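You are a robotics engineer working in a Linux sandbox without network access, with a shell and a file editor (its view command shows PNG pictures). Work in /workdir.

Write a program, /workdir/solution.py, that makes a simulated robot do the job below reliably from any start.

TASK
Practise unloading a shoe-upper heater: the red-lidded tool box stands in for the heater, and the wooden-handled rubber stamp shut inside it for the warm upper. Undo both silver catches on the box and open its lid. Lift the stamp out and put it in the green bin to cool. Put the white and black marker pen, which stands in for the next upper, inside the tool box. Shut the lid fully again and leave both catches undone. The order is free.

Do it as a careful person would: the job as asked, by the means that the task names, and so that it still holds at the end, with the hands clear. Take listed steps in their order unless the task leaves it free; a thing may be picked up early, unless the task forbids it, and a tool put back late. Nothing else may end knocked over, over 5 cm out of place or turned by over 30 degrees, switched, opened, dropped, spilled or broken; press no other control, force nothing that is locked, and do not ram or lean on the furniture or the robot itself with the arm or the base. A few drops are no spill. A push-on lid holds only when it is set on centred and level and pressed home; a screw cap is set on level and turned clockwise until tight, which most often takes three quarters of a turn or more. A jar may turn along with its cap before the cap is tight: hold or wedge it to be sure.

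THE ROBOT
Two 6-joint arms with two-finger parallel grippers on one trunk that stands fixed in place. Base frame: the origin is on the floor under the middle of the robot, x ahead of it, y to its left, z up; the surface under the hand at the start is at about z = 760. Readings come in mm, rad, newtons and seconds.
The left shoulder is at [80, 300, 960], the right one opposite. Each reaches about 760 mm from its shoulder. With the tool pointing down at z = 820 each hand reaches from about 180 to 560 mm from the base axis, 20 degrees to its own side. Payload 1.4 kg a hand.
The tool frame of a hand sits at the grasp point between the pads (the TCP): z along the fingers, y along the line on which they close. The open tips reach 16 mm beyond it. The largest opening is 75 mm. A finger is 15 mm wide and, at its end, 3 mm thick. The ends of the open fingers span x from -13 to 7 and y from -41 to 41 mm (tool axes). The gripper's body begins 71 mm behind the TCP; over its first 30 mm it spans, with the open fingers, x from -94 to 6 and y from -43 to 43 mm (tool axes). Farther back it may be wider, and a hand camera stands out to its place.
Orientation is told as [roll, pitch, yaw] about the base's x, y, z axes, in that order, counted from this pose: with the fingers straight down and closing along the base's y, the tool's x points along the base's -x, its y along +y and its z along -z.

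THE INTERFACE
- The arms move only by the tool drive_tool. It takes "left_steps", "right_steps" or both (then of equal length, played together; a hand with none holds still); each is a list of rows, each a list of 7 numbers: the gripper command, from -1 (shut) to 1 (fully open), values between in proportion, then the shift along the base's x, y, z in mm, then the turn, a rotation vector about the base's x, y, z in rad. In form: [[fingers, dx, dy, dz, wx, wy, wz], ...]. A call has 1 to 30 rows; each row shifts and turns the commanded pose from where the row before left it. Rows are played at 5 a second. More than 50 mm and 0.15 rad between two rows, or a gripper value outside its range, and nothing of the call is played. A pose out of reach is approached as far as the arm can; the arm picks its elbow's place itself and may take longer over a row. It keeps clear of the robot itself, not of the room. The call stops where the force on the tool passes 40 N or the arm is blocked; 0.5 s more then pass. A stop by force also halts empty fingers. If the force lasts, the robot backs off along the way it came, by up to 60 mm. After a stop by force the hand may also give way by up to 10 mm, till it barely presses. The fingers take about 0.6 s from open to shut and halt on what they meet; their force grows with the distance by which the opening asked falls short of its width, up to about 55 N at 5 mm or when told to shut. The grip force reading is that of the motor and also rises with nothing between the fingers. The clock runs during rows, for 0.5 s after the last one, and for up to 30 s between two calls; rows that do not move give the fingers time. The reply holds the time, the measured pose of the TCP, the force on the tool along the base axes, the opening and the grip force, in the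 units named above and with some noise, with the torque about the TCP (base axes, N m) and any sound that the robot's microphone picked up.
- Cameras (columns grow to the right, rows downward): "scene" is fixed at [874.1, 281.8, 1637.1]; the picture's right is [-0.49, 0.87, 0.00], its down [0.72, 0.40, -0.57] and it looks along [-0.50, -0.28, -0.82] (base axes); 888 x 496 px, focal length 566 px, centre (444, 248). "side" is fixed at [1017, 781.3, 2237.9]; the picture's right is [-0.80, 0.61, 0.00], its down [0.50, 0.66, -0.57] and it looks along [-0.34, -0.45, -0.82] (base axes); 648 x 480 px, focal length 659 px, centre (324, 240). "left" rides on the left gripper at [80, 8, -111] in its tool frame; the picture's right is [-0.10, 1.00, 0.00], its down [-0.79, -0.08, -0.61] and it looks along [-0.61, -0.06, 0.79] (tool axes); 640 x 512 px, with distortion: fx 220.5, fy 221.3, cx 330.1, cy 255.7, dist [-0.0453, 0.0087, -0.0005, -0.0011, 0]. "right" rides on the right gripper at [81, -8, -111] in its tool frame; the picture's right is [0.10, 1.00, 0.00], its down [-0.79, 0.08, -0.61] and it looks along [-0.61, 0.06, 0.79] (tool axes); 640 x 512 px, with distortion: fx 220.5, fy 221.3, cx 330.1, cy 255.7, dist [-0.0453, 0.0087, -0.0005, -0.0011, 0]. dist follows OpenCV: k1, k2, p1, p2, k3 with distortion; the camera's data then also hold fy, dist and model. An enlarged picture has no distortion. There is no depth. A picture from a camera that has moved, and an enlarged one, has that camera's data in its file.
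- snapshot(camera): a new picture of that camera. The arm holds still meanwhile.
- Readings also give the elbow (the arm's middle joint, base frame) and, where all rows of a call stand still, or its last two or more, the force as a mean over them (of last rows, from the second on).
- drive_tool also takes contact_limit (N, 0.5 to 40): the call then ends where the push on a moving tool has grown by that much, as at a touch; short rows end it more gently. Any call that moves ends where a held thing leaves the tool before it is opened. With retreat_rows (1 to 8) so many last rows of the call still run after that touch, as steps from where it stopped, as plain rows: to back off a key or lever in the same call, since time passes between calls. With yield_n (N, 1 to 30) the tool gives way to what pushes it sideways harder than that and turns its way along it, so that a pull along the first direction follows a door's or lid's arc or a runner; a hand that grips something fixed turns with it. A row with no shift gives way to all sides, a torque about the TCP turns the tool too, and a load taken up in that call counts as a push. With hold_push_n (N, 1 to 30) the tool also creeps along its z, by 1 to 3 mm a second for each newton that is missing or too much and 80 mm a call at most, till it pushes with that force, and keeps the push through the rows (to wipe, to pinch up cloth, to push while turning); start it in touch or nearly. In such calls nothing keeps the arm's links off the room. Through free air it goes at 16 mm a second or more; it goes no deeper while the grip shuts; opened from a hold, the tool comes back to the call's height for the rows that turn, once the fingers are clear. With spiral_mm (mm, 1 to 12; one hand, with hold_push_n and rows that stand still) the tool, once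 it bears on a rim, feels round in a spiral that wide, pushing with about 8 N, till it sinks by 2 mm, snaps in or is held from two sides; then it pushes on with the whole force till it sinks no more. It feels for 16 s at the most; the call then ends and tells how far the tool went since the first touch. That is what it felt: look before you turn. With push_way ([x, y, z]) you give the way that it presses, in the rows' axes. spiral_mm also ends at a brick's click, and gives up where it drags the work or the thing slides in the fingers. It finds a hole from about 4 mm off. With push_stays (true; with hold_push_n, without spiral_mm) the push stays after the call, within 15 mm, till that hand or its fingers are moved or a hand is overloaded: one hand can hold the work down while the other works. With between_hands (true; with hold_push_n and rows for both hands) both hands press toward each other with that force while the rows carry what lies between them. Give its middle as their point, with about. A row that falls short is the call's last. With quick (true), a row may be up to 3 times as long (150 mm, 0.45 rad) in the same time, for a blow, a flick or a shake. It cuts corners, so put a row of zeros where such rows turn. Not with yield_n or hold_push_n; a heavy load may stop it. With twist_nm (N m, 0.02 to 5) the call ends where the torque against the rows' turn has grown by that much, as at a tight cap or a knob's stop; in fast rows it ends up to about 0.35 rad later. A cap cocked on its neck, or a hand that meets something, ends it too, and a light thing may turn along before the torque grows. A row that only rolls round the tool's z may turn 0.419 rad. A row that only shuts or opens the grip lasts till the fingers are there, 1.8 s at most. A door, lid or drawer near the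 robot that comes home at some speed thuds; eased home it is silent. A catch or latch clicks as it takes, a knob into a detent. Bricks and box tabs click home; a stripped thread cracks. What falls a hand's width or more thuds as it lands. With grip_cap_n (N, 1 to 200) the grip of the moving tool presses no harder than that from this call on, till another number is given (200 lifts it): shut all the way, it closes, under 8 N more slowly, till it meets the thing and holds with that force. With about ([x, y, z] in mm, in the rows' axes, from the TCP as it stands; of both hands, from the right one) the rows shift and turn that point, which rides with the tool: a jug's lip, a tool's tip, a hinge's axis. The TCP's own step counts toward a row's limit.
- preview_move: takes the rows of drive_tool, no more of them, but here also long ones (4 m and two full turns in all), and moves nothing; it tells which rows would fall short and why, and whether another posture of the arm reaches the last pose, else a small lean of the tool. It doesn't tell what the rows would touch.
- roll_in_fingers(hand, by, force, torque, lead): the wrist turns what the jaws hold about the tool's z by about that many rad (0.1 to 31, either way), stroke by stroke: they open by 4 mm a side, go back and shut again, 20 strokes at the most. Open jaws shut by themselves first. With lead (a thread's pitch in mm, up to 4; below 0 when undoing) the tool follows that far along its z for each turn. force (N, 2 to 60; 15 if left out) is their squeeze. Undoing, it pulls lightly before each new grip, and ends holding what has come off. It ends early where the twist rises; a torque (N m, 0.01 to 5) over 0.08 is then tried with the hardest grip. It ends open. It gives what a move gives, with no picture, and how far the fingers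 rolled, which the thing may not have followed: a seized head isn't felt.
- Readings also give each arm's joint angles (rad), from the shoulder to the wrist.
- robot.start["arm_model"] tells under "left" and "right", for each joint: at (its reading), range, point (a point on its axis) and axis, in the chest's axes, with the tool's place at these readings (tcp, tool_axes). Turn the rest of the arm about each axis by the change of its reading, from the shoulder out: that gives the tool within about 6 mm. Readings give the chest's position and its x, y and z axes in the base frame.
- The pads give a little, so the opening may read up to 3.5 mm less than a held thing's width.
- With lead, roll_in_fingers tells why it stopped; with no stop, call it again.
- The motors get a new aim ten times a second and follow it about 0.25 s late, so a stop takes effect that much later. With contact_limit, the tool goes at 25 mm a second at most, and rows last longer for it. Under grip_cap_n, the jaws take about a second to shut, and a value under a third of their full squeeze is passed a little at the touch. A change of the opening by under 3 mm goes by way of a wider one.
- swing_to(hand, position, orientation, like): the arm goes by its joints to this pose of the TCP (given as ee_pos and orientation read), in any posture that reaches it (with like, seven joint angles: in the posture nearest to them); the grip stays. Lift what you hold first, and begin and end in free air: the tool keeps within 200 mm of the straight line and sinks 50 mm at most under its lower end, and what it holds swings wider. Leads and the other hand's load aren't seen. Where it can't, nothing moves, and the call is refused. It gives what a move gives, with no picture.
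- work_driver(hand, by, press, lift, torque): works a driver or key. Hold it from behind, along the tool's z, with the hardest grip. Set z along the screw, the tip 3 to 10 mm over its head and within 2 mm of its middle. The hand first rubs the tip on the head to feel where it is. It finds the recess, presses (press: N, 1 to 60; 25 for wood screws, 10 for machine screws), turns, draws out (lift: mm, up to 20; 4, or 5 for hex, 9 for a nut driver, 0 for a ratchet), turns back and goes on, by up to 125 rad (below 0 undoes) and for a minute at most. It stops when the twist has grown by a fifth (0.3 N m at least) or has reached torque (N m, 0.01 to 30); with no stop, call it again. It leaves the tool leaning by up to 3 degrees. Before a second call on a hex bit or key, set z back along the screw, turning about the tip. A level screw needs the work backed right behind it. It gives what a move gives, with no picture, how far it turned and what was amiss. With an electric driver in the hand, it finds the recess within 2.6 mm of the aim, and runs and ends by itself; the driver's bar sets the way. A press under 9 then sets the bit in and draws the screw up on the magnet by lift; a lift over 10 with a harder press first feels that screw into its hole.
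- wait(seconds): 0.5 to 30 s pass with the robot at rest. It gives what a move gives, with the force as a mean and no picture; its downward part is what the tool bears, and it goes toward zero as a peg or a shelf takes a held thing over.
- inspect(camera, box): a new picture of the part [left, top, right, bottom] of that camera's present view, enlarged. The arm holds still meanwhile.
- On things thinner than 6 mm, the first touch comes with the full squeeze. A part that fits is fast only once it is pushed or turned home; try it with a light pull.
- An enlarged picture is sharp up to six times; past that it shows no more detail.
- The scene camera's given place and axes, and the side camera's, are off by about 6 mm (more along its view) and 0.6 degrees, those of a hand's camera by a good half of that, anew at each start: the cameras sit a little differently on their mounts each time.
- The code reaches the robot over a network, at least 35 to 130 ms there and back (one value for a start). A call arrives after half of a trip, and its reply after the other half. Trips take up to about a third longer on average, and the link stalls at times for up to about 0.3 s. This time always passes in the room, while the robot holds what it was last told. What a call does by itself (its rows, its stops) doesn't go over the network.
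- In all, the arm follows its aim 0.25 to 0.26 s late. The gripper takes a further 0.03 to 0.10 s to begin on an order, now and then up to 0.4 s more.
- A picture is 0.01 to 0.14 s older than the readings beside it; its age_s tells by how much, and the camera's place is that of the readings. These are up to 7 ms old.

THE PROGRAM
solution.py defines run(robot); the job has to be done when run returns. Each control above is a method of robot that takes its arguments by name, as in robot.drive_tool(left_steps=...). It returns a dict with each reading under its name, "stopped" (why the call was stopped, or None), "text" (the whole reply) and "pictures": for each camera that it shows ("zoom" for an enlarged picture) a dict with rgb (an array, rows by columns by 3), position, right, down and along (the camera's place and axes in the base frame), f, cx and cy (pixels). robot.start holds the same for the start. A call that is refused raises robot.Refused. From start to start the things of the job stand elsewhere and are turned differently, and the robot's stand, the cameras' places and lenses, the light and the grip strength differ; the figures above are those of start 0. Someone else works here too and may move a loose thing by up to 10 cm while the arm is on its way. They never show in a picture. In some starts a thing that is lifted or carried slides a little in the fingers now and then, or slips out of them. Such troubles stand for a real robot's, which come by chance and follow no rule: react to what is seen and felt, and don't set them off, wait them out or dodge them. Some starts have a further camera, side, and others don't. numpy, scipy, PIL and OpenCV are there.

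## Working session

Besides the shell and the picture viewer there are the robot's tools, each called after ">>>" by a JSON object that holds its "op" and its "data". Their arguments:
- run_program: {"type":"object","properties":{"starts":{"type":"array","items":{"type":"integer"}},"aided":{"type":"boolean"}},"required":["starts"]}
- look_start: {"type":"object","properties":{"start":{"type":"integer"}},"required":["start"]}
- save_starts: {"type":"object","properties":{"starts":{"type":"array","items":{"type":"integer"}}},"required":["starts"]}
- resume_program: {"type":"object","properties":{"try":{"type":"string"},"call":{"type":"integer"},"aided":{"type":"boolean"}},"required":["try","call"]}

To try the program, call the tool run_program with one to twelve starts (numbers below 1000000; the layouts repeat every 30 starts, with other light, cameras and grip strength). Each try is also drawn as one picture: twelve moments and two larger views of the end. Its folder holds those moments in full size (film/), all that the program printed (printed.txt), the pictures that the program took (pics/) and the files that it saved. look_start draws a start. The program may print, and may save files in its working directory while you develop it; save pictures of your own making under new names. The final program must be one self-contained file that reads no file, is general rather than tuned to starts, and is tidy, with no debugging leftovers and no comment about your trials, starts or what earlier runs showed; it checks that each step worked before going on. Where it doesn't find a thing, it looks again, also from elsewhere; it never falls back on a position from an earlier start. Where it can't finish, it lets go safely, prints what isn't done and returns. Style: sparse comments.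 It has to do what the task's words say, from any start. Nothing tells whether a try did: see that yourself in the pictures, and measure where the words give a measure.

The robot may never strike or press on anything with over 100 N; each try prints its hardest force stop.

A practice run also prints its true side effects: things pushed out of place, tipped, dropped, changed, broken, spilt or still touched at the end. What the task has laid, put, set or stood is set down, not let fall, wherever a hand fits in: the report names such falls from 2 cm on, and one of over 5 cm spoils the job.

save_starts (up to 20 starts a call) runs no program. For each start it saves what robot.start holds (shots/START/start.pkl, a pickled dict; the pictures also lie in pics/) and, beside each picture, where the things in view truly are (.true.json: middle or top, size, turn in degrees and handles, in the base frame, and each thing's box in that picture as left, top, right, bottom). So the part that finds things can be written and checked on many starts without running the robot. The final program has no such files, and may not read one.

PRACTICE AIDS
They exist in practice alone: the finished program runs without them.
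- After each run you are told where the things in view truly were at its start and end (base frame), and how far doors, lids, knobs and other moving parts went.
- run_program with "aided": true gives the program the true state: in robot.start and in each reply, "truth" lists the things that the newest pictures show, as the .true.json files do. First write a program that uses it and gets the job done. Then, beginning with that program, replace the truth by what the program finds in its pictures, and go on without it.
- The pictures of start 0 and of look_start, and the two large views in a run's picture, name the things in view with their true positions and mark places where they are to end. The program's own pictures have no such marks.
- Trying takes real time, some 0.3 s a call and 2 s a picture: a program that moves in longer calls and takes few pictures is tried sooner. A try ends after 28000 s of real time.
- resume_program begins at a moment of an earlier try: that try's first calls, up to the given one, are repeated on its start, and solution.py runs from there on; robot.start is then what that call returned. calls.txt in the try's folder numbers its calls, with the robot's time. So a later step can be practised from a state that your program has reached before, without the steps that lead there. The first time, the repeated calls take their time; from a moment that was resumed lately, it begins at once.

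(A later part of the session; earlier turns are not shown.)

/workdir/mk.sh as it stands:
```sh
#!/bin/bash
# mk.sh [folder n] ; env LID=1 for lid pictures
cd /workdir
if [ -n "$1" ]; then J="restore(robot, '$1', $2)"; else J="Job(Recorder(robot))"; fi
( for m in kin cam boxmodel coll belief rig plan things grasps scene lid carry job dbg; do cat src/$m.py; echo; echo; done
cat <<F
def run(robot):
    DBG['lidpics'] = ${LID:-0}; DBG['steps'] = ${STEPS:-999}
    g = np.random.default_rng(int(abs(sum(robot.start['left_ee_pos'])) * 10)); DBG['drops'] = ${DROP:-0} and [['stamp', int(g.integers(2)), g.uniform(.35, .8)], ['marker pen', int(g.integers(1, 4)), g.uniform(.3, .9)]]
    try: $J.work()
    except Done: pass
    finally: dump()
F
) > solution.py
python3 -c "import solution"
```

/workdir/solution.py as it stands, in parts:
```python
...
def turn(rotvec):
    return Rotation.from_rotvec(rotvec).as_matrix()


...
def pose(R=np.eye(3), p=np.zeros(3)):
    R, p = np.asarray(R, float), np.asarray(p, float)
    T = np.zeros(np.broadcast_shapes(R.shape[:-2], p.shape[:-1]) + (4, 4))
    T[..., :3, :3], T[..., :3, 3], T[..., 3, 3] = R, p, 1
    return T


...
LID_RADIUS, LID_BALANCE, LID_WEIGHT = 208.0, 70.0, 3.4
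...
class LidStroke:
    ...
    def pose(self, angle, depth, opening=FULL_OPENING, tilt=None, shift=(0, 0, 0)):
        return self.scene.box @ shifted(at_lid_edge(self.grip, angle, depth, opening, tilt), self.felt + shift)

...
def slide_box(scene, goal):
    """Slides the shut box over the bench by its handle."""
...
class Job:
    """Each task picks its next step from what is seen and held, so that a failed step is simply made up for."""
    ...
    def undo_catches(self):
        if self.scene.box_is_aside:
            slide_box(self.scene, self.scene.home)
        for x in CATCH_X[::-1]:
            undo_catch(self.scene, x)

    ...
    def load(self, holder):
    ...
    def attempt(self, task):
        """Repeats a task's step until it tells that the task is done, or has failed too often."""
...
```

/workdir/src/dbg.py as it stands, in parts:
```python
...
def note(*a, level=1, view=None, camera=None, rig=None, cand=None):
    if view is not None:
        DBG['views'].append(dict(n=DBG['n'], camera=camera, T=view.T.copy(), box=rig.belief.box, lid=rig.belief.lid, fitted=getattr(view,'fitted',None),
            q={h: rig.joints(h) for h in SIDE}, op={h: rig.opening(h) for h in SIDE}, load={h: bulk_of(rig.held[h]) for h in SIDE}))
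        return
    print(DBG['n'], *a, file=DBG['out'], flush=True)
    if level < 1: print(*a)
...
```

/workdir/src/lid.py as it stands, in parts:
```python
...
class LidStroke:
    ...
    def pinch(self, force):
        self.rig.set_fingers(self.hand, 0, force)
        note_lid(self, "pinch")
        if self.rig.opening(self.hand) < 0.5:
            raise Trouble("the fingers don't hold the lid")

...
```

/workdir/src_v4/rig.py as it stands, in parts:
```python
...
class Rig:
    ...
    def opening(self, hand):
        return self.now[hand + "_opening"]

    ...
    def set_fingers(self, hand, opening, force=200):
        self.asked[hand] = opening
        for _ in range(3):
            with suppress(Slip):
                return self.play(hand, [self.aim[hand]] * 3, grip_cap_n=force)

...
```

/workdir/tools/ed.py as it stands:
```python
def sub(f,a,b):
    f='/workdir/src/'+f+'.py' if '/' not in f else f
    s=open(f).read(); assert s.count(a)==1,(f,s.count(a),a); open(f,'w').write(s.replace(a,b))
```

>>> {"op": "run_program", "data": {"starts": [2030,1068,1054,63], "aided": true}}

```text
start 2030: the program ran to its end; ended at 39 s after 26 calls; force stops 0; side effects: none; picture: runs/052_start2030/film.png
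truly, at the start (base frame, mm): left tool box catch middle [645.0, 291.0, 880.0], turned to 0.1 degrees (shut 0.0, open 80.0); right tool box catch middle [487.0, 133.0, 880.0], turned to 0.1 degrees (shut 0.0, open 80.0); tool box lid middle [646.0, 132.0, 927.0], turned to -0.0 degrees (shut 0.0, open 105.0); counting bin middle [394.0, -161.0, 795.0], turned 131.0 degrees; marker pen middle [600.0, -172.0, 769.0], turned -2.0 degrees; tool box middle [645.0, 133.0, 821.0], turned -135.0 degrees; ink pad middle [509.0, -297.0, 768.0], turned -135.0 degrees; paper packing slip middle [231.0, -139.0, 760.0], its own corners [[243.0, -49.0, 761.0], [142.0, -158.0, 760.0], [219.0, -229.0, 760.0], [320.0, -121.0, 761.0]], 100% lying open; battery fan speed dial middle [653.0, -398.0, 807.0], turned to 0.0 degrees (shut 0.0, open 120.0); battery fan middle [647.0, -468.0, 959.0], turned 175.0 degrees; battery fan vanes middle [650.0, -427.0, 1025.0], turned to 0.0 degrees (shut 0.0, open 180.0); reject bin middle [803.0, -343.0, 805.0], turned -135.0 degrees; rusty small nut middle [799.0, -368.0, 769.0], turned -90.0 degrees
truly, at the end (base frame, mm): left tool box catch middle [645.0, 291.0, 880.0], turned to 0.1 degrees (shut 0.0, open 80.0); right tool box catch middle [487.0, 133.0, 880.0], turned to 0.1 degrees (shut 0.0, open 80.0); tool box lid middle [646.0, 132.0, 927.0], turned to -0.0 degrees (shut 0.0, open 105.0); counting bin middle [394.0, -161.0, 795.0], turned 131.0 degrees; marker pen middle [600.0, -172.0, 769.0], turned -2.0 degrees; tool box middle [645.0, 133.0, 821.0], turned -135.0 degrees; battery fan vanes middle [650.0, -427.0, 1025.0], turned to 0.0 degrees (shut 0.0, open 180.0); ink pad middle [509.0, -297.0, 768.0], turned -135.0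 degrees; paper packing slip middle [231.0, -139.0, 760.0], its own corners [[243.0, -49.0, 761.0], [142.0, -158.0, 760.0], [219.0, -229.0, 760.0], [320.0, -121.0, 761.0]], 100% lying open; battery fan middle [647.0, -468.0, 959.0], turned 175.0 degrees; battery fan speed dial middle [653.0, -398.0, 807.0], turned to 0.0 degrees (shut 0.0, open 120.0)
truly, parts that move: left tool box catch turns from 0 (shut) to 80 (open) degrees: 0.1 at the start, 0.1 to 0.1 on the way, 0.1 at the end; right tool box catch turns from 0 (shut) to 80 (open) degrees: 0.1 at the start, 0.1 to 0.1 on the way, 0.1 at the end; tool box lid turns from 0 (shut) to 105 (open) degrees: -0 at the start, -0 to -0 on the way, -0 at the end; battery fan speed dial turns from 0 (shut) to 120 (open) degrees: 0 at the start, 0 to 0 on the way, 0 at the end; battery fan vanes turns from 0 (shut) to 180 (open) degrees: 0 at the start, 0 to 0 on the way, 0 at the end

start 1068: the program ran to its end; ended at 139 s after 60 calls; force stops 0; side effects: none; picture: runs/052_start1068/film.png
truly, at the start (base frame, mm): left tool box catch middle [610.0, 256.0, 880.0], turned to 0.1 degrees (shut 0.0, open 80.0); right tool box catch middle [451.0, 97.0, 880.0], turned to 0.1 degrees (shut 0.0, open 80.0); tool box lid middle [610.0, 97.0, 927.0], turned to -0.0 degrees (shut 0.0, open 105.0); rubber stamp middle [576.0, 60.0, 803.0], turned -135.0 degrees; counting bin middle [348.0, -66.0, 795.0], turned -55.0 degrees; marker pen middle [642.0, -177.0, 769.0], turned 161.0 degrees; tool box middle [610.0, 97.0, 821.0], turned -135.0 degrees; ink pad middle [474.0, -332.0, 768.0], turned -135.0 degrees; paper packing slip middle [196.0, -175.0, 760.0], its own corners [[208.0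, -85.0, 761.0], [107.0, -193.0, 760.0], [184.0, -265.0, 760.0], [285.0, -156.0, 761.0]], 100% lying open; battery fan speed dial middle [617.0, -433.0, 807.0], turned to 0.0 degrees (shut 0.0, open 120.0); battery fan middle [611.0, -503.0, 959.0], turned 175.0 degrees; battery fan vanes middle [615.0, -462.0, 1025.0], turned to 0.0 degrees (shut 0.0, open 180.0); reject bin middle [767.0, -378.0, 805.0], turned -135.0 degrees; rusty small nut middle [764.0, -403.0, 769.0], turned -90.0 degrees; small washer middle [823.0, -267.0, 765.0], turned -113.0 degrees
truly, at the end (base frame, mm): left tool box catch middle [610.0, 256.0, 880.0], turned to 0.1 degrees (shut 0.0, open 80.0); right tool box catch middle [451.0, 97.0, 880.0], turned to 0.1 degrees (shut 0.0, open 80.0); tool box lid middle [610.0, 97.0, 927.0], turned to -0.0 degrees (shut 0.0, open 105.0); counting bin middle [348.0, -66.0, 795.0], turned -55.0 degrees; marker pen middle [486.0, -190.0, 769.0], turned -173.0 degrees; tool box middle [610.0, 97.0, 821.0], turned -135.0 degrees; ink pad middle [474.0, -332.0, 768.0], turned -135.0 degrees; paper packing slip middle [196.0, -175.0, 760.0], its own corners [[208.0, -85.0, 761.0], [107.0, -193.0, 760.0], [184.0, -265.0, 760.0], [285.0, -156.0, 761.0]], 100% lying open; battery fan speed dial middle [617.0, -433.0, 807.0], turned to 0.0 degrees (shut 0.0, open 120.0); battery fan middle [611.0, -503.0, 959.0], turned 175.0 degrees; battery fan vanes middle [615.0, -462.0, 1025.0], turned to 0.0 degrees (shut 0.0, open 180.0); reject bin middle [767.0, -378.0, 805.0], turned -135.0 degrees; rusty small nut middle [764.0, -403.0, 769.0], turned -90.0 degrees; small washer middle [823.0, -267.0, 765.0], turned -113.0 degrees; small washer middle [843.0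, -256.0, 766.0], turned -105.0 degrees; small washer middle [845.0, -235.0, 765.0], turned -88.0 degrees
truly, parts that move: left tool box catch turns from 0 (shut) to 80 (open) degrees: 0.1 at the start, 0.1 to 0.1 on the way, 0.1 at the end; right tool box catch turns from 0 (shut) to 80 (open) degrees: 0.1 at the start, 0.1 to 0.1 on the way, 0.1 at the end; tool box lid turns from 0 (shut) to 105 (open) degrees: -0 at the start, -0 to -0 on the way, -0 at the end; battery fan speed dial turns from 0 (shut) to 120 (open) degrees: 0 at the start, 0 to 0 on the way, 0 at the end; battery fan vanes turns from 0 (shut) to 180 (open) degrees: 0 at the start, 0 to 0 on the way, 0 at the end

start 1054: the program ran to its end; ended at 38 s after 26 calls; force stops 0; side effects: none; picture: runs/052_start1054/film.png
truly, at the start (base frame, mm): left tool box catch middle [500.0, 212.0, 880.0], turned to 0.1 degrees (shut 0.0, open 80.0); right tool box catch middle [500.0, -12.0, 880.0], turned to 0.1 degrees (shut 0.0, open 80.0); tool box lid middle [613.0, 100.0, 927.0], turned to -0.0 degrees (shut 0.0, open 105.0); counting bin middle [514.0, -222.0, 795.0], turned -16.0 degrees; marker pen middle [717.0, -194.0, 769.0], turned 87.0 degrees; tool box middle [612.0, 100.0, 821.0], turned -90.0 degrees; paper packing slip middle [512.0, -385.0, 760.0], its own corners [[457.0, -313.0, 761.0], [462.0, -461.0, 760.0], [567.0, -457.0, 760.0], [562.0, -309.0, 761.0]], 100% lying open; washer middle [683.0, 514.0, 772.0], turned -119.0 degrees; washer middle [709.0, 522.0, 772.0], turned 106.0 degrees; washer middle [737.0, 523.0, 772.0], turned 103.0 degrees; ink pad middle [820.0, -300.0, 768.0], turned -90.0 degrees; washer middle [721.0, 554.0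, 770.0], turned 23.0 degrees; washer middle [705.0, 581.0, 771.0], turned 153.0 degrees; washer middle [770.0, 516.0, 772.0], turned -175.0 degrees; washer middle [753.0, 547.0, 771.0], turned -28.0 degrees; steel washer basin middle [768.0, 526.0, 780.0], turned -90.0 degrees
truly, at the end (base frame, mm): left tool box catch middle [500.0, 212.0, 880.0], turned to 0.1 degrees (shut 0.0, open 80.0); right tool box catch middle [500.0, -12.0, 880.0], turned to 0.1 degrees (shut 0.0, open 80.0); tool box lid middle [613.0, 100.0, 927.0], turned to -0.0 degrees (shut 0.0, open 105.0); counting bin middle [514.0, -222.0, 795.0], turned -16.0 degrees; marker pen middle [717.0, -194.0, 769.0], turned 87.0 degrees; tool box middle [612.0, 100.0, 821.0], turned -90.0 degrees; paper packing slip middle [512.0, -385.0, 760.0], its own corners [[457.0, -313.0, 761.0], [462.0, -461.0, 760.0], [567.0, -457.0, 760.0], [562.0, -309.0, 761.0]], 100% lying open
truly, parts that move: left tool box catch turns from 0 (shut) to 80 (open) degrees: 0.1 at the start, 0.1 to 0.1 on the way, 0.1 at the end; right tool box catch turns from 0 (shut) to 80 (open) degrees: 0.1 at the start, 0.1 to 0.1 on the way, 0.1 at the end; tool box lid turns from 0 (shut) to 105 (open) degrees: -0 at the start, -0 to -0 on the way, -0 at the end; battery fan vanes turns from 0 (shut) to 180 (open) degrees: 0 at the start, 0 to 0 on the way, 0 at the end; battery fan speed dial turns from 0 (shut) to 120 (open) degrees: 0 at the start, 0 to 0 on the way, 0 at the end

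start 63: the program ran to its end; ended at 39 s after 26 calls; force stops 0; side effects: none; picture: runs/052_start63/film.png
truly, at the start (base frame, mm): left tool box catch middle [574.0, 220.0, 880.0], turned to 0.1 degrees (shut 0.0, open 80.0); right tool box catch middle [416.0, 62.0, 880.0], turned to 0.1 degrees (shut 0.0, open 80.0); tool box lid middle [575.0, 62.0, 927.0], turned to -0.0 degrees (shut 0.0, open 105.0); counting bin middle [359.0, -156.0, 795.0], turned -126.0 degrees; marker pen middle [523.0, -242.0, 769.0], turned -1.0 degrees; tool box middle [575.0, 62.0, 821.0], turned -135.0 degrees; ink pad middle [438.0, -368.0, 768.0], turned -135.0 degrees; battery fan speed dial middle [582.0, -469.0, 807.0], turned to 0.0 degrees (shut 0.0, open 120.0); paper packing slip middle [161.0, -210.0, 760.0], its own corners [[173.0, -120.0, 761.0], [72.0, -228.0, 760.0], [148.0, -300.0, 760.0], [249.0, -192.0, 761.0]], 100% lying open; battery fan middle [576.0, -539.0, 959.0], turned 175.0 degrees; battery fan vanes middle [579.0, -497.0, 1025.0], turned to 0.0 degrees (shut 0.0, open 180.0); reject bin middle [732.0, -414.0, 805.0], turned -135.0 degrees; rusty small nut middle [728.0, -438.0, 769.0], turned -90.0 degrees; rusty lock nut middle [746.0, -400.0, 770.0], turned -115.0 degrees; small washer middle [788.0, -302.0, 765.0], turned -113.0 degrees; small washer middle [807.0, -292.0, 766.0], turned -105.0 degrees
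truly, at the end (base frame, mm): left tool box catch middle [574.0, 220.0, 880.0], turned to 0.1 degrees (shut 0.0, open 80.0); right tool box catch middle [416.0, 62.0, 880.0], turned to 0.1 degrees (shut 0.0, open 80.0); tool box lid middle [575.0, 62.0, 927.0], turned to -0.0 degrees (shut 0.0, open 105.0); counting bin middle [359.0, -156.0, 795.0], turned -126.0 degrees; marker pen middle [523.0, -242.0, 769.0], turned -1.0 degrees; tool box middle [575.0, 62.0, 821.0], turned -135.0 degrees; battery fan vanes middle [579.0, -497.0, 1025.0], turned to 0.0 degrees (shut 0.0, open 180.0); ink pad middle [438.0, -368.0, 768.0], turned -135.0 degrees; battery fan middle [576.0, -539.0, 959.0], turned 175.0 degrees; battery fan speed dial middle [582.0, -469.0, 807.0], turned to 0.0 degrees (shut 0.0, open 120.0); paper packing slip middle [161.0, -210.0, 760.0], its own corners [[173.0, -120.0, 761.0], [72.0, -228.0, 760.0], [148.0, -300.0, 760.0], [249.0, -192.0, 761.0]], 100% lying open
truly, parts that move: left tool box catch turns from 0 (shut) to 80 (open) degrees: 0.1 at the start, 0.1 to 0.1 on the way, 0.1 at the end; right tool box catch turns from 0 (shut) to 80 (open) degrees: 0.1 at the start, 0.1 to 0.1 on the way, 0.1 at the end; tool box lid turns from 0 (shut) to 105 (open) degrees: -0 at the start, -0 to -0 on the way, -0 at the end; battery fan speed dial turns from 0 (shut) to 120 (open) degrees: 0 at the start, 0 to 0 on the way, 0 at the end; battery fan vanes turns from 0 (shut) to 180 (open) degrees: 0 at the start, 0 to 0 on the way, 0 at the end
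```

```bash
cd /workdir && cp final_v2.py solution.py; cat > tools/t21.py <<'E'
import pickle, glob, sys, re
for d in sorted(glob.glob(f'/workdir/runs/{int(sys.argv[1]):03d}_*')):
    calls=pickle.load(open(f'{d}/log.pkl','rb'))['calls']; print(d)
    for l in open(f'{d}/notes.txt'):
        n=int(l.split()[0])
        if '@ pinch' in l or "'swing'" in l:
            n-=calls[n][0]=='snapshot'
            name,kw,o=calls[n]; h='left' if 'left_steps' in kw else 'right'
            print('  ',re.sub(r'np.(int|float)64|[()\']','',l.split('@')[1].split('tip')[0]),f"{o[h+'_opening']}/{o[h+'_grasp_force']:.0f}",re.sub(r'\[[\d.]+, [\d.]+,','',l.split('true')[-1].strip()) if 'true' in l else '')
        elif re.search('heard|stopped|TROUBLE|place_box',l): print('  ',l.strip()[:130])
E
python3 tools/t21.py 52
```

```text
/workdir/runs/052_start1054
/workdir/runs/052_start1068
/workdir/runs/052_start2030
/workdir/runs/052_start63
```

```bash
cd /workdir && cat > mkt.sh <<'E'
cd /workdir; LID=1 ./mk.sh
cat >> solution.py <<F

def test(self):
    sc = self.scene
    self.attempt(self.look_round)
    if ${SLIDE:-0}:
        try: slide_box(sc, sc.home @ pose(turn([0, 0, 0.08]), [0, 40, 0]))
        except Trouble as t: note('TROUBLE', t)
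    self.undo_catches()
    for _ in range(${CYCLES:-2}):
        for f in (open_lid, shut_lid):
            try:
                if sc.lid_is_open == (f is shut_lid): f(sc)
            except Trouble as t: note('TROUBLE', t)
Job.work = test
F
E
SLIDE=1 bash mkt.sh
```

```text
(no output)
```

>>> {"op": "run_program", "data": {"starts": [2030,63], "aided": true}}

```text
start 2030: the program ran to its end; ended at 418 s after 323 calls; force stops 0; side effects: stamp was dragged, not carried; picture: runs/053_start2030/film.png
truly, at the start (base frame, mm): left tool box catch middle [645.0, 291.0, 880.0], turned to 0.1 degrees (shut 0.0, open 80.0); right tool box catch middle [487.0, 133.0, 880.0], turned to 0.1 degrees (shut 0.0, open 80.0); tool box lid middle [646.0, 132.0, 927.0], turned to -0.0 degrees (shut 0.0, open 105.0); counting bin middle [394.0, -161.0, 795.0], turned 131.0 degrees; marker pen middle [600.0, -172.0, 769.0], turned -2.0 degrees; tool box middle [645.0, 133.0, 821.0], turned -135.0 degrees; ink pad middle [509.0, -297.0, 768.0], turned -135.0 degrees; paper packing slip middle [231.0, -139.0, 760.0], its own corners [[243.0, -49.0, 761.0], [142.0, -158.0, 760.0], [219.0, -229.0, 760.0], [320.0, -121.0, 761.0]], 100% lying open; battery fan speed dial middle [653.0, -398.0, 807.0], turned to 0.0 degrees (shut 0.0, open 120.0); battery fan middle [647.0, -468.0, 959.0], turned 175.0 degrees; battery fan vanes middle [650.0, -427.0, 1025.0], turned to 0.0 degrees (shut 0.0, open 180.0); reject bin middle [803.0, -343.0, 805.0], turned -135.0 degrees; rusty small nut middle [799.0, -368.0, 769.0], turned -90.0 degrees
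truly, at the end (base frame, mm): left tool box catch middle [653.0, 284.0, 854.0], turned to 80.0 degrees (shut 0.0, open 80.0); right tool box catch middle [500.0, 120.0, 854.0], turned to 80.0 degrees (shut 0.0, open 80.0); tool box lid middle [668.0, 117.0, 927.0], turned to -0.0 degrees (shut 0.0, open 105.0); counting bin middle [394.0, -161.0, 795.0], turned 131.0 degrees; marker pen middle [600.0, -172.0, 769.0], turned -2.0 degrees; tool box middle [668.0, 117.0, 821.0], turned -133.0 degrees; battery fan vanes middle [650.0, -427.0, 1025.0], turned to 0.0 degrees (shut 0.0, open 180.0); ink pad middle [509.0, -297.0, 768.0], turned -135.0 degrees; paper packing slip middle [231.0, -139.0, 760.0], its own corners [[243.0, -49.0, 761.0], [142.0, -158.0, 760.0], [219.0, -229.0, 760.0], [320.0, -121.0, 761.0]], 100% lying open; battery fan middle [647.0, -468.0, 959.0], turned 175.0 degrees; battery fan speed dial middle [653.0, -398.0, 807.0], turned to 0.0 degrees (shut 0.0, open 120.0)
truly, parts that move: left tool box catch turns from 0 (shut) to 80 (open) degrees: 0.1 at the start, 0 to 80 on the way, 80 at the end; right tool box catch turns from 0 (shut) to 80 (open) degrees: 0.1 at the start, 0 to 80 on the way, 80 at the end; tool box lid turns from 0 (shut) to 105 (open) degrees: -0 at the start, -0 to 105 on the way, -0 at the end; battery fan speed dial turns from 0 (shut) to 120 (open) degrees: 0 at the start, 0 to 0 on the way, 0 at the end; battery fan vanes turns from 0 (shut) to 180 (open) degrees: 0 at the start, 0 to 0 on the way, 0 at the end

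start 63: the program ran to its end; ended at 399 s after 318 calls; force stops 0; side effects: stamp was dragged, not carried; picture: runs/053_start63/film.png
truly, at the start (base frame, mm): left tool box catch middle [574.0, 220.0, 880.0], turned to 0.1 degrees (shut 0.0, open 80.0); right tool box catch middle [416.0, 62.0, 880.0], turned to 0.1 degrees (shut 0.0, open 80.0); tool box lid middle [575.0, 62.0, 927.0], turned to -0.0 degrees (shut 0.0, open 105.0); counting bin middle [359.0, -156.0, 795.0], turned -126.0 degrees; marker pen middle [523.0, -242.0, 769.0], turned -1.0 degrees; tool box middle [575.0, 62.0, 821.0], turned -135.0 degrees; ink pad middle [438.0, -368.0, 768.0], turned -135.0 degrees; battery fan speed dial middle [582.0, -469.0, 807.0], turned to 0.0 degrees (shut 0.0, open 120.0); paper packing slip middle [161.0, -210.0, 760.0], its own corners [[173.0, -120.0, 761.0], [72.0, -228.0, 760.0], [148.0, -300.0, 760.0], [249.0, -192.0, 761.0]], 100% lying open; battery fan middle [576.0, -539.0, 959.0], turned 175.0 degrees; battery fan vanes middle [579.0, -497.0, 1025.0], turned to 0.0 degrees (shut 0.0, open 180.0); reject bin middle [732.0, -414.0, 805.0], turned -135.0 degrees; rusty small nut middle [728.0, -438.0, 769.0], turned -90.0 degrees; rusty lock nut middle [746.0, -400.0, 770.0], turned -115.0 degrees; small washer middle [788.0, -302.0, 765.0], turned -113.0 degrees; small washer middle [807.0, -292.0, 766.0], turned -105.0 degrees
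truly, at the end (base frame, mm): left tool box catch middle [562.0, 228.0, 854.0], turned to 80.0 degrees (shut 0.0, open 80.0); right tool box catch middle [404.0, 70.0, 854.0], turned to 80.0 degrees (shut 0.0, open 80.0); tool box lid middle [572.0, 60.0, 927.0], turned to -0.0 degrees (shut 0.0, open 105.0); counting bin middle [359.0, -156.0, 795.0], turned -126.0 degrees; marker pen middle [523.0, -242.0, 769.0], turned -1.0 degrees; tool box middle [572.0, 61.0, 821.0], turned -135.0 degrees; battery fan vanes middle [579.0, -497.0, 1025.0], turned to 0.0 degrees (shut 0.0, open 180.0); ink pad middle [438.0, -368.0, 768.0], turned -135.0 degrees; battery fan middle [576.0, -539.0, 959.0], turned 175.0 degrees; battery fan speed dial middle [582.0, -469.0, 807.0], turned to 0.0 degrees (shut 0.0, open 120.0); paper packing slip middle [161.0, -210.0, 760.0], its own corners [[173.0, -120.0, 761.0], [72.0, -228.0, 760.0], [148.0, -300.0, 760.0], [249.0, -192.0, 761.0]], 100% lying open
truly, parts that move: left tool box catch turns from 0 (shut) to 80 (open) degrees: 0.1 at the start, 0 to 80 on the way, 80 at the end; right tool box catch turns from 0 (shut) to 80 (open) degrees: 0.1 at the start, 0 to 80 on the way, 80 at the end; tool box lid turns from 0 (shut) to 105 (open) degrees: -0 at the start, -0 to 105 on the way, -0 at the end; battery fan speed dial turns from 0 (shut) to 120 (open) degrees: 0 at the start, 0 to 0 on the way, 0 at the end; battery fan vanes turns from 0 (shut) to 180 (open) degrees: 0 at the start, 0 to 0 on the way, 0 at the end
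```

```bash
cd /workdir && cp final_v2.py solution.py; cat > tools/t21.py <<'E'
import pickle, glob, sys, re, numpy as np
for d in sorted(glob.glob(f'/workdir/runs/{int(sys.argv[1]):03d}_*')):
    calls=pickle.load(open(f'{d}/log.pkl','rb'))['calls']; print('\n'+d,end=''); b0=None
    for l in open(f'{d}/notes.txt'):
        n=int(l.split()[0]); m=re.search(r'true \[\s*(\S+)\s+(\S+?)\s*\] (\S+) \[.*, (\S+)\]',l); s=''
        if m:
            b=np.array(m.groups(),float); b0=b if b0 is None else b0; a=np.radians(b0[2]); s=f"y{(b-b0)[:2]@[-np.sin(a),np.cos(a)]:.0f} L{b[3]:.0f}"
        if 'stroke' in l: print('\n ',l.split()[2][0],end=' ')
        if '@ pinch' in l or "'swing'" in l:
            n-=calls[n][0]=='snapshot'
            name,kw,o=calls[n]; h='left' if 'left_steps' in kw else 'right'
            print(f"P{o[h+'_grasp_force']:.0f}" if 'pinch' in l else f"{o[h+'_opening']:.0f}/{o[h+'_grasp_force']:.0f} {s} |",end=' ')
        elif 'place_box' in l: print('=>',s,end=' ')
        elif re.search('heard|stopped|TROUBLE|slid|handle ',l) and 'cheapest' not in l: print('<'+' '.join(l.split()[1:])[:60]+'>',end=' ')
E
python3 tools/t21.py 53
```

```text
/workdir/runs/053_start2030<slide left 40 20 35 0> <handle 20.3 [1.8 0.4 8.7]> <slid 20.1 [-5.1 15.2 -6.6] [0.8 3.4 0.7]> => y0 L-0 <slide left 20 20 35 0> <handle 20.3 [ 1.1 -0. 2.1]> <slid 19.4 [ 12.5 -20.4 8.6] [-10. 13.6 -1. ]> => y-27 L-0 
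  l P12 8/42 y-33 L70 | P42 8/42 y-22 L75 | P42 8/41 y-20 L81 | P42 8/42 y-20 L86 | => y-20 L105 
  l P26 9/22 y-20 L99 | 7/32 y-20 L93 | 4/25 y-20 L85 | P13 4/12 y-20 L74 | 8/13 y-20 L64 | 12/14 y-20 L56 | 15/14 y-22 L52 | => y-23 L22 => y-21 L-0 
  l P6 8/47 y-35 L72 | P46 8/46 y-29 L78 | P46 8/46 y-24 L82 | P46 8/46 y-10 L84 | => y-11 L105 
  l P34 8/21 y-10 L99 | 6/34 y-10 L93 | 5/24 y-10 L86 | P13 4/11 y-10 L75 | 8/14 y-10 L64 | 11/13 y-11 L56 | 14/13 y-11 L51 | => y-11 L21 <heard thud> => y-11 L-0 
/workdir/runs/053_start63<slide right 40 40 15 180> <handle 22.2 [ 0.6 -1. -1.7]> <slid 22.2 [-19.2 20.7 -2.4] [ 8.7 -3.6 1.8]> => y0 L-0 <slide right 40 40 15 180> <handle 22.1 [ 0.8 -0.8 -3.5]> <slid 22.1 [ 18.8 -20.3 1.4] [-4.5 5.8 -0.6]> => y-20 L-0 
  l P7 8/6 y-23 L70 | P7 9/9 y-23 L78 | P9 10/13 y-23 L87 | P14 12/11 y-23 L96 | => y-24 L105 
  l P21 15/25 y-24 L100 | 14/23 y-24 L94 | 12/21 y-23 L86 | P11 11/7 y-23 L75 | 11/10 y-23 L64 | 12/12 y-24 L56 | 16/13 y-25 L51 | => y-25 L22 => y-25 L-0 
  l P12 8/43 y-34 L69 | P43 8/42 y-34 L77 | P42 8/42 y-27 L84 | P42 10/13 y-27 L95 | => y-27 L105 
  l P21 16/25 y-27 L100 | 13/24 y-27 L94 | 12/21 y-27 L86 | P12 11/7 y-27 L75 | 11/10 y-27 L64 | 13/13 y-27 L56 | 16/14 y-27 L51 | => y-29 L22 <heard thud> => y-29 L-0 
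```

```bash
cd /workdir/tools && python3 - <<'E'
from ed import sub
sub('lid', """        for angle in (72, 80, (80 + widest) / 2, widest):
            self.pinch(9)  # renewed, as a tighter pinch keeps the wall from turning and shoves the box
""", """        self.pinch(9, LIP_THICKNESS - 1)  # a tighter pinch keeps the wall from turning and shoves the box
        for angle in (72, 80, (80 + widest) / 2, widest):
""")
sub('lid', """    def pinch(self, force):
        self.rig.set_fingers(self.hand, 0, force)
""", """    def pinch(self, force, opening=0):
        self.rig.set_fingers(self.hand, opening, force)
""")
sub('lid', "self.rig.opening(self.hand) < 0.5:", "self.rig.opening(self.hand) < opening + 0.5:")
sub('lid', "LID_RADIUS, LID_BALANCE, LID_WEIGHT = 208.0, 70.0, 3.4", "LID_RADIUS, LID_BALANCE, LID_WEIGHT, LIP_THICKNESS = 208.0, 70.0, 3.4, 8.0")
E
cd /workdir; CYCLES=3 bash mkt.sh
```

```text
(no output)
```

>>> {"op": "run_program", "data": {"starts": [2030,63], "aided": true}}

```text
start 2030: the program ran to its end; ended at 487 s after 371 calls; force stops 0; side effects: stamp was dragged, not carried; picture: runs/054_start2030/film.png
truly, at the start (base frame, mm): left tool box catch middle [645.0, 291.0, 880.0], turned to 0.1 degrees (shut 0.0, open 80.0); right tool box catch middle [487.0, 133.0, 880.0], turned to 0.1 degrees (shut 0.0, open 80.0); tool box lid middle [646.0, 132.0, 927.0], turned to -0.0 degrees (shut 0.0, open 105.0); counting bin middle [394.0, -161.0, 795.0], turned 131.0 degrees; marker pen middle [600.0, -172.0, 769.0], turned -2.0 degrees; tool box middle [645.0, 133.0, 821.0], turned -135.0 degrees; ink pad middle [509.0, -297.0, 768.0], turned -135.0 degrees; paper packing slip middle [231.0, -139.0, 760.0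], its own corners [[243.0, -49.0, 761.0], [142.0, -158.0, 760.0], [219.0, -229.0, 760.0], [320.0, -121.0, 761.0]], 100% lying open; battery fan speed dial middle [653.0, -398.0, 807.0], turned to 0.0 degrees (shut 0.0, open 120.0); battery fan middle [647.0, -468.0, 959.0], turned 175.0 degrees; battery fan vanes middle [650.0, -427.0, 1025.0], turned to 0.0 degrees (shut 0.0, open 180.0); reject bin middle [803.0, -343.0, 805.0], turned -135.0 degrees; rusty small nut middle [799.0, -368.0, 769.0], turned -90.0 degrees
truly, at the end (base frame, mm): left tool box catch middle [634.0, 304.0, 854.0], turned to 80.0 degrees (shut 0.0, open 80.0); right tool box catch middle [472.0, 149.0, 854.0], turned to 80.0 degrees (shut 0.0, open 80.0); tool box lid middle [639.0, 135.0, 927.0], turned to -0.0 degrees (shut 0.0, open 105.0); counting bin middle [394.0, -161.0, 795.0], turned 131.0 degrees; marker pen middle [600.0, -172.0, 769.0], turned -2.0 degrees; tool box middle [639.0, 136.0, 821.0], turned -137.0 degrees; battery fan vanes middle [650.0, -427.0, 1025.0], turned to 0.0 degrees (shut 0.0, open 180.0); ink pad middle [509.0, -297.0, 768.0], turned -135.0 degrees; paper packing slip middle [231.0, -139.0, 760.0], its own corners [[243.0, -49.0, 761.0], [142.0, -158.0, 760.0], [219.0, -229.0, 760.0], [320.0, -121.0, 761.0]], 100% lying open; battery fan middle [647.0, -468.0, 959.0], turned 175.0 degrees; battery fan speed dial middle [653.0, -398.0, 807.0], turned to 0.0 degrees (shut 0.0, open 120.0)
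truly, parts that move: left tool box catch turns from 0 (shut) to 80 (open) degrees: 0.1 at the start, -0 to 80 on the way, 80 at the end; right tool box catch turns from 0 (shut) to 80 (open) degrees: 0.1 at the start, -0 to 80 on the way, 80 at the end; tool box lid turns from 0 (shut) to 105 (open) degrees: -0 at the start, -0 to 105 on the way, -0 at the end; battery fan speed dial turns from 0 (shut) to 120 (open) degrees: 0 at the start, 0 to 0 on the way, 0 at the end; battery fan vanes turns from 0 (shut) to 180 (open) degrees: 0 at the start, 0 to 0 on the way, 0 at the end

start 63: the program ran to its end; ended at 495 s after 386 calls; force stops 0; side effects: none; picture: runs/054_start63/film.png
truly, at the start (base frame, mm): left tool box catch middle [574.0, 220.0, 880.0], turned to 0.1 degrees (shut 0.0, open 80.0); right tool box catch middle [416.0, 62.0, 880.0], turned to 0.1 degrees (shut 0.0, open 80.0); tool box lid middle [575.0, 62.0, 927.0], turned to -0.0 degrees (shut 0.0, open 105.0); counting bin middle [359.0, -156.0, 795.0], turned -126.0 degrees; marker pen middle [523.0, -242.0, 769.0], turned -1.0 degrees; tool box middle [575.0, 62.0, 821.0], turned -135.0 degrees; ink pad middle [438.0, -368.0, 768.0], turned -135.0 degrees; battery fan speed dial middle [582.0, -469.0, 807.0], turned to 0.0 degrees (shut 0.0, open 120.0); paper packing slip middle [161.0, -210.0, 760.0], its own corners [[173.0, -120.0, 761.0], [72.0, -228.0, 760.0], [148.0, -300.0, 760.0], [249.0, -192.0, 761.0]], 100% lying open; battery fan middle [576.0, -539.0, 959.0], turned 175.0 degrees; battery fan vanes middle [579.0, -497.0, 1025.0], turned to 0.0 degrees (shut 0.0, open 180.0); reject bin middle [732.0, -414.0, 805.0], turned -135.0 degrees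; rusty small nut middle [728.0, -438.0, 769.0], turned -90.0 degrees; rusty lock nut middle [746.0, -400.0, 770.0], turned -115.0 degrees; small washer middle [788.0, -302.0, 765.0], turned -113.0 degrees; small washer middle [807.0, -292.0, 766.0], turned -105.0 degrees
truly, at the end (base frame, mm): left tool box catch middle [553.0, 242.0, 854.0], turned to 80.0 degrees (shut 0.0, open 80.0); right tool box catch middle [390.0, 89.0, 854.0], turned to 80.0 degrees (shut 0.0, open 80.0); tool box lid middle [557.0, 74.0, 927.0], turned to -0.0 degrees (shut 0.0, open 105.0); counting bin middle [359.0, -156.0, 795.0], turned -126.0 degrees; marker pen middle [523.0, -242.0, 769.0], turned -1.0 degrees; tool box middle [557.0, 74.0, 821.0], turned -137.0 degrees; battery fan vanes middle [579.0, -497.0, 1025.0], turned to 0.0 degrees (shut 0.0, open 180.0); ink pad middle [438.0, -368.0, 768.0], turned -135.0 degrees; battery fan middle [576.0, -539.0, 959.0], turned 175.0 degrees; battery fan speed dial middle [582.0, -469.0, 807.0], turned to 0.0 degrees (shut 0.0, open 120.0); paper packing slip middle [161.0, -210.0, 760.0], its own corners [[173.0, -120.0, 761.0], [72.0, -228.0, 760.0], [148.0, -300.0, 760.0], [249.0, -192.0, 761.0]], 100% lying open
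truly, parts that move: left tool box catch turns from 0 (shut) to 80 (open) degrees: 0.1 at the start, 0 to 80 on the way, 80 at the end; right tool box catch turns from 0 (shut) to 80 (open) degrees: 0.1 at the start, 0 to 80 on the way, 80 at the end; tool box lid turns from 0 (shut) to 105 (open) degrees: -0 at the start, -0 to 105 on the way, -0 at the end; battery fan speed dial turns from 0 (shut) to 120 (open) degrees: 0 at the start, 0 to 0 on the way, 0 at the end; battery fan vanes turns from 0 (shut) to 180 (open) degrees: 0 at the start, 0 to 0 on the way, 0 at the end
```

```bash
cd /workdir && cp final_v2.py solution.py; python3 tools/t21.py 54
```

```text
/workdir/runs/054_start2030
  l P8 8/11 y-7 L71 | 9/13 y-7 L79 | 12/14 y-7 L88 | 16/13 y-7 L99 | => y-7 L105 
  l P47 6/24 y-7 L98 | 5/24 y-7 L92 | 4/23 y-7 L84 | P12 4/14 y-7 L74 | 9/13 y-7 L63 | 13/14 y-10 L57 | 16/13 y-11 L53 | => y-13 L23 <heard thud> => y-13 L-0 
  l P10 8/26 y-22 L71 | 8/29 y-22 L79 | 8/32 y-13 L85 | 8/31 y8 L86 | => y7 L105 
  l P24 6/23 y8 L98 | 5/21 y8 L93 | 5/22 y7 L85 | P13 6/15 y7 L74 | 9/12 y7 L64 | 13/13 y6 L57 | 16/14 y4 L53 | => y4 L23 <heard thud> => y3 L-0 
  l P10 8/11 y-2 L71 | 8/12 y-2 L78 | 11/14 y-2 L87 | 15/12 y-2 L97 | => y-2 L105 
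  l P25 5/24 y-2 L98 | 5/24 y-2 L93 | 4/20 y-2 L85 | P13 4/14 y-2 L74 | 8/14 y-2 L64 | 12/13 y-4 L57 | 16/14 y-6 L53 | => y-6 L23 <heard thud> => y-6 L-0 
/workdir/runs/054_start63
  l P7 9/6 y-4 L69 | 9/7 y-4 L77 | 9/9 y-4 L87 | 9/7 y-4 L97 | => y-4 L105 
  l P22 13/25 y-4 L99 | 12/27 y-4 L93 | 11/21 y-4 L85 | P11 10/7 y-4 L74 | 11/11 y-4 L63 | 14/13 y-4 L56 | 18/12 y-7 L52 | => y-8 L23 => y-7 L-0 
  l P10 8/22 y-15 L70 | 8/22 y-13 L78 | 8/23 y-13 L86 | 7/21 y-13 L96 | => y-13 L105 
  l P22 13/22 y-13 L99 | 12/24 y-13 L93 | 11/24 y-13 L85 | P12 10/8 y-13 L74 | 11/11 y-13 L63 | 14/12 y-13 L56 | 18/14 y-15 L52 | => y-17 L23 <heard thud> => y-16 L-0 
  l P9 8/31 y-20 L70 | 8/32 y-20 L77 | 9/33 y-20 L87 | 8/30 y-20 L97 | => y-20 L105 
  l P21 16/26 y-20 L100 | 13/22 y-20 L94 | 11/26 y-20 L86 | P11 11/7 y-20 L76 | 11/9 y-20 L65 | 12/12 y-20 L58 | 16/12 y-20 L53 | => y-21 L22 => y-21 L-0 
```

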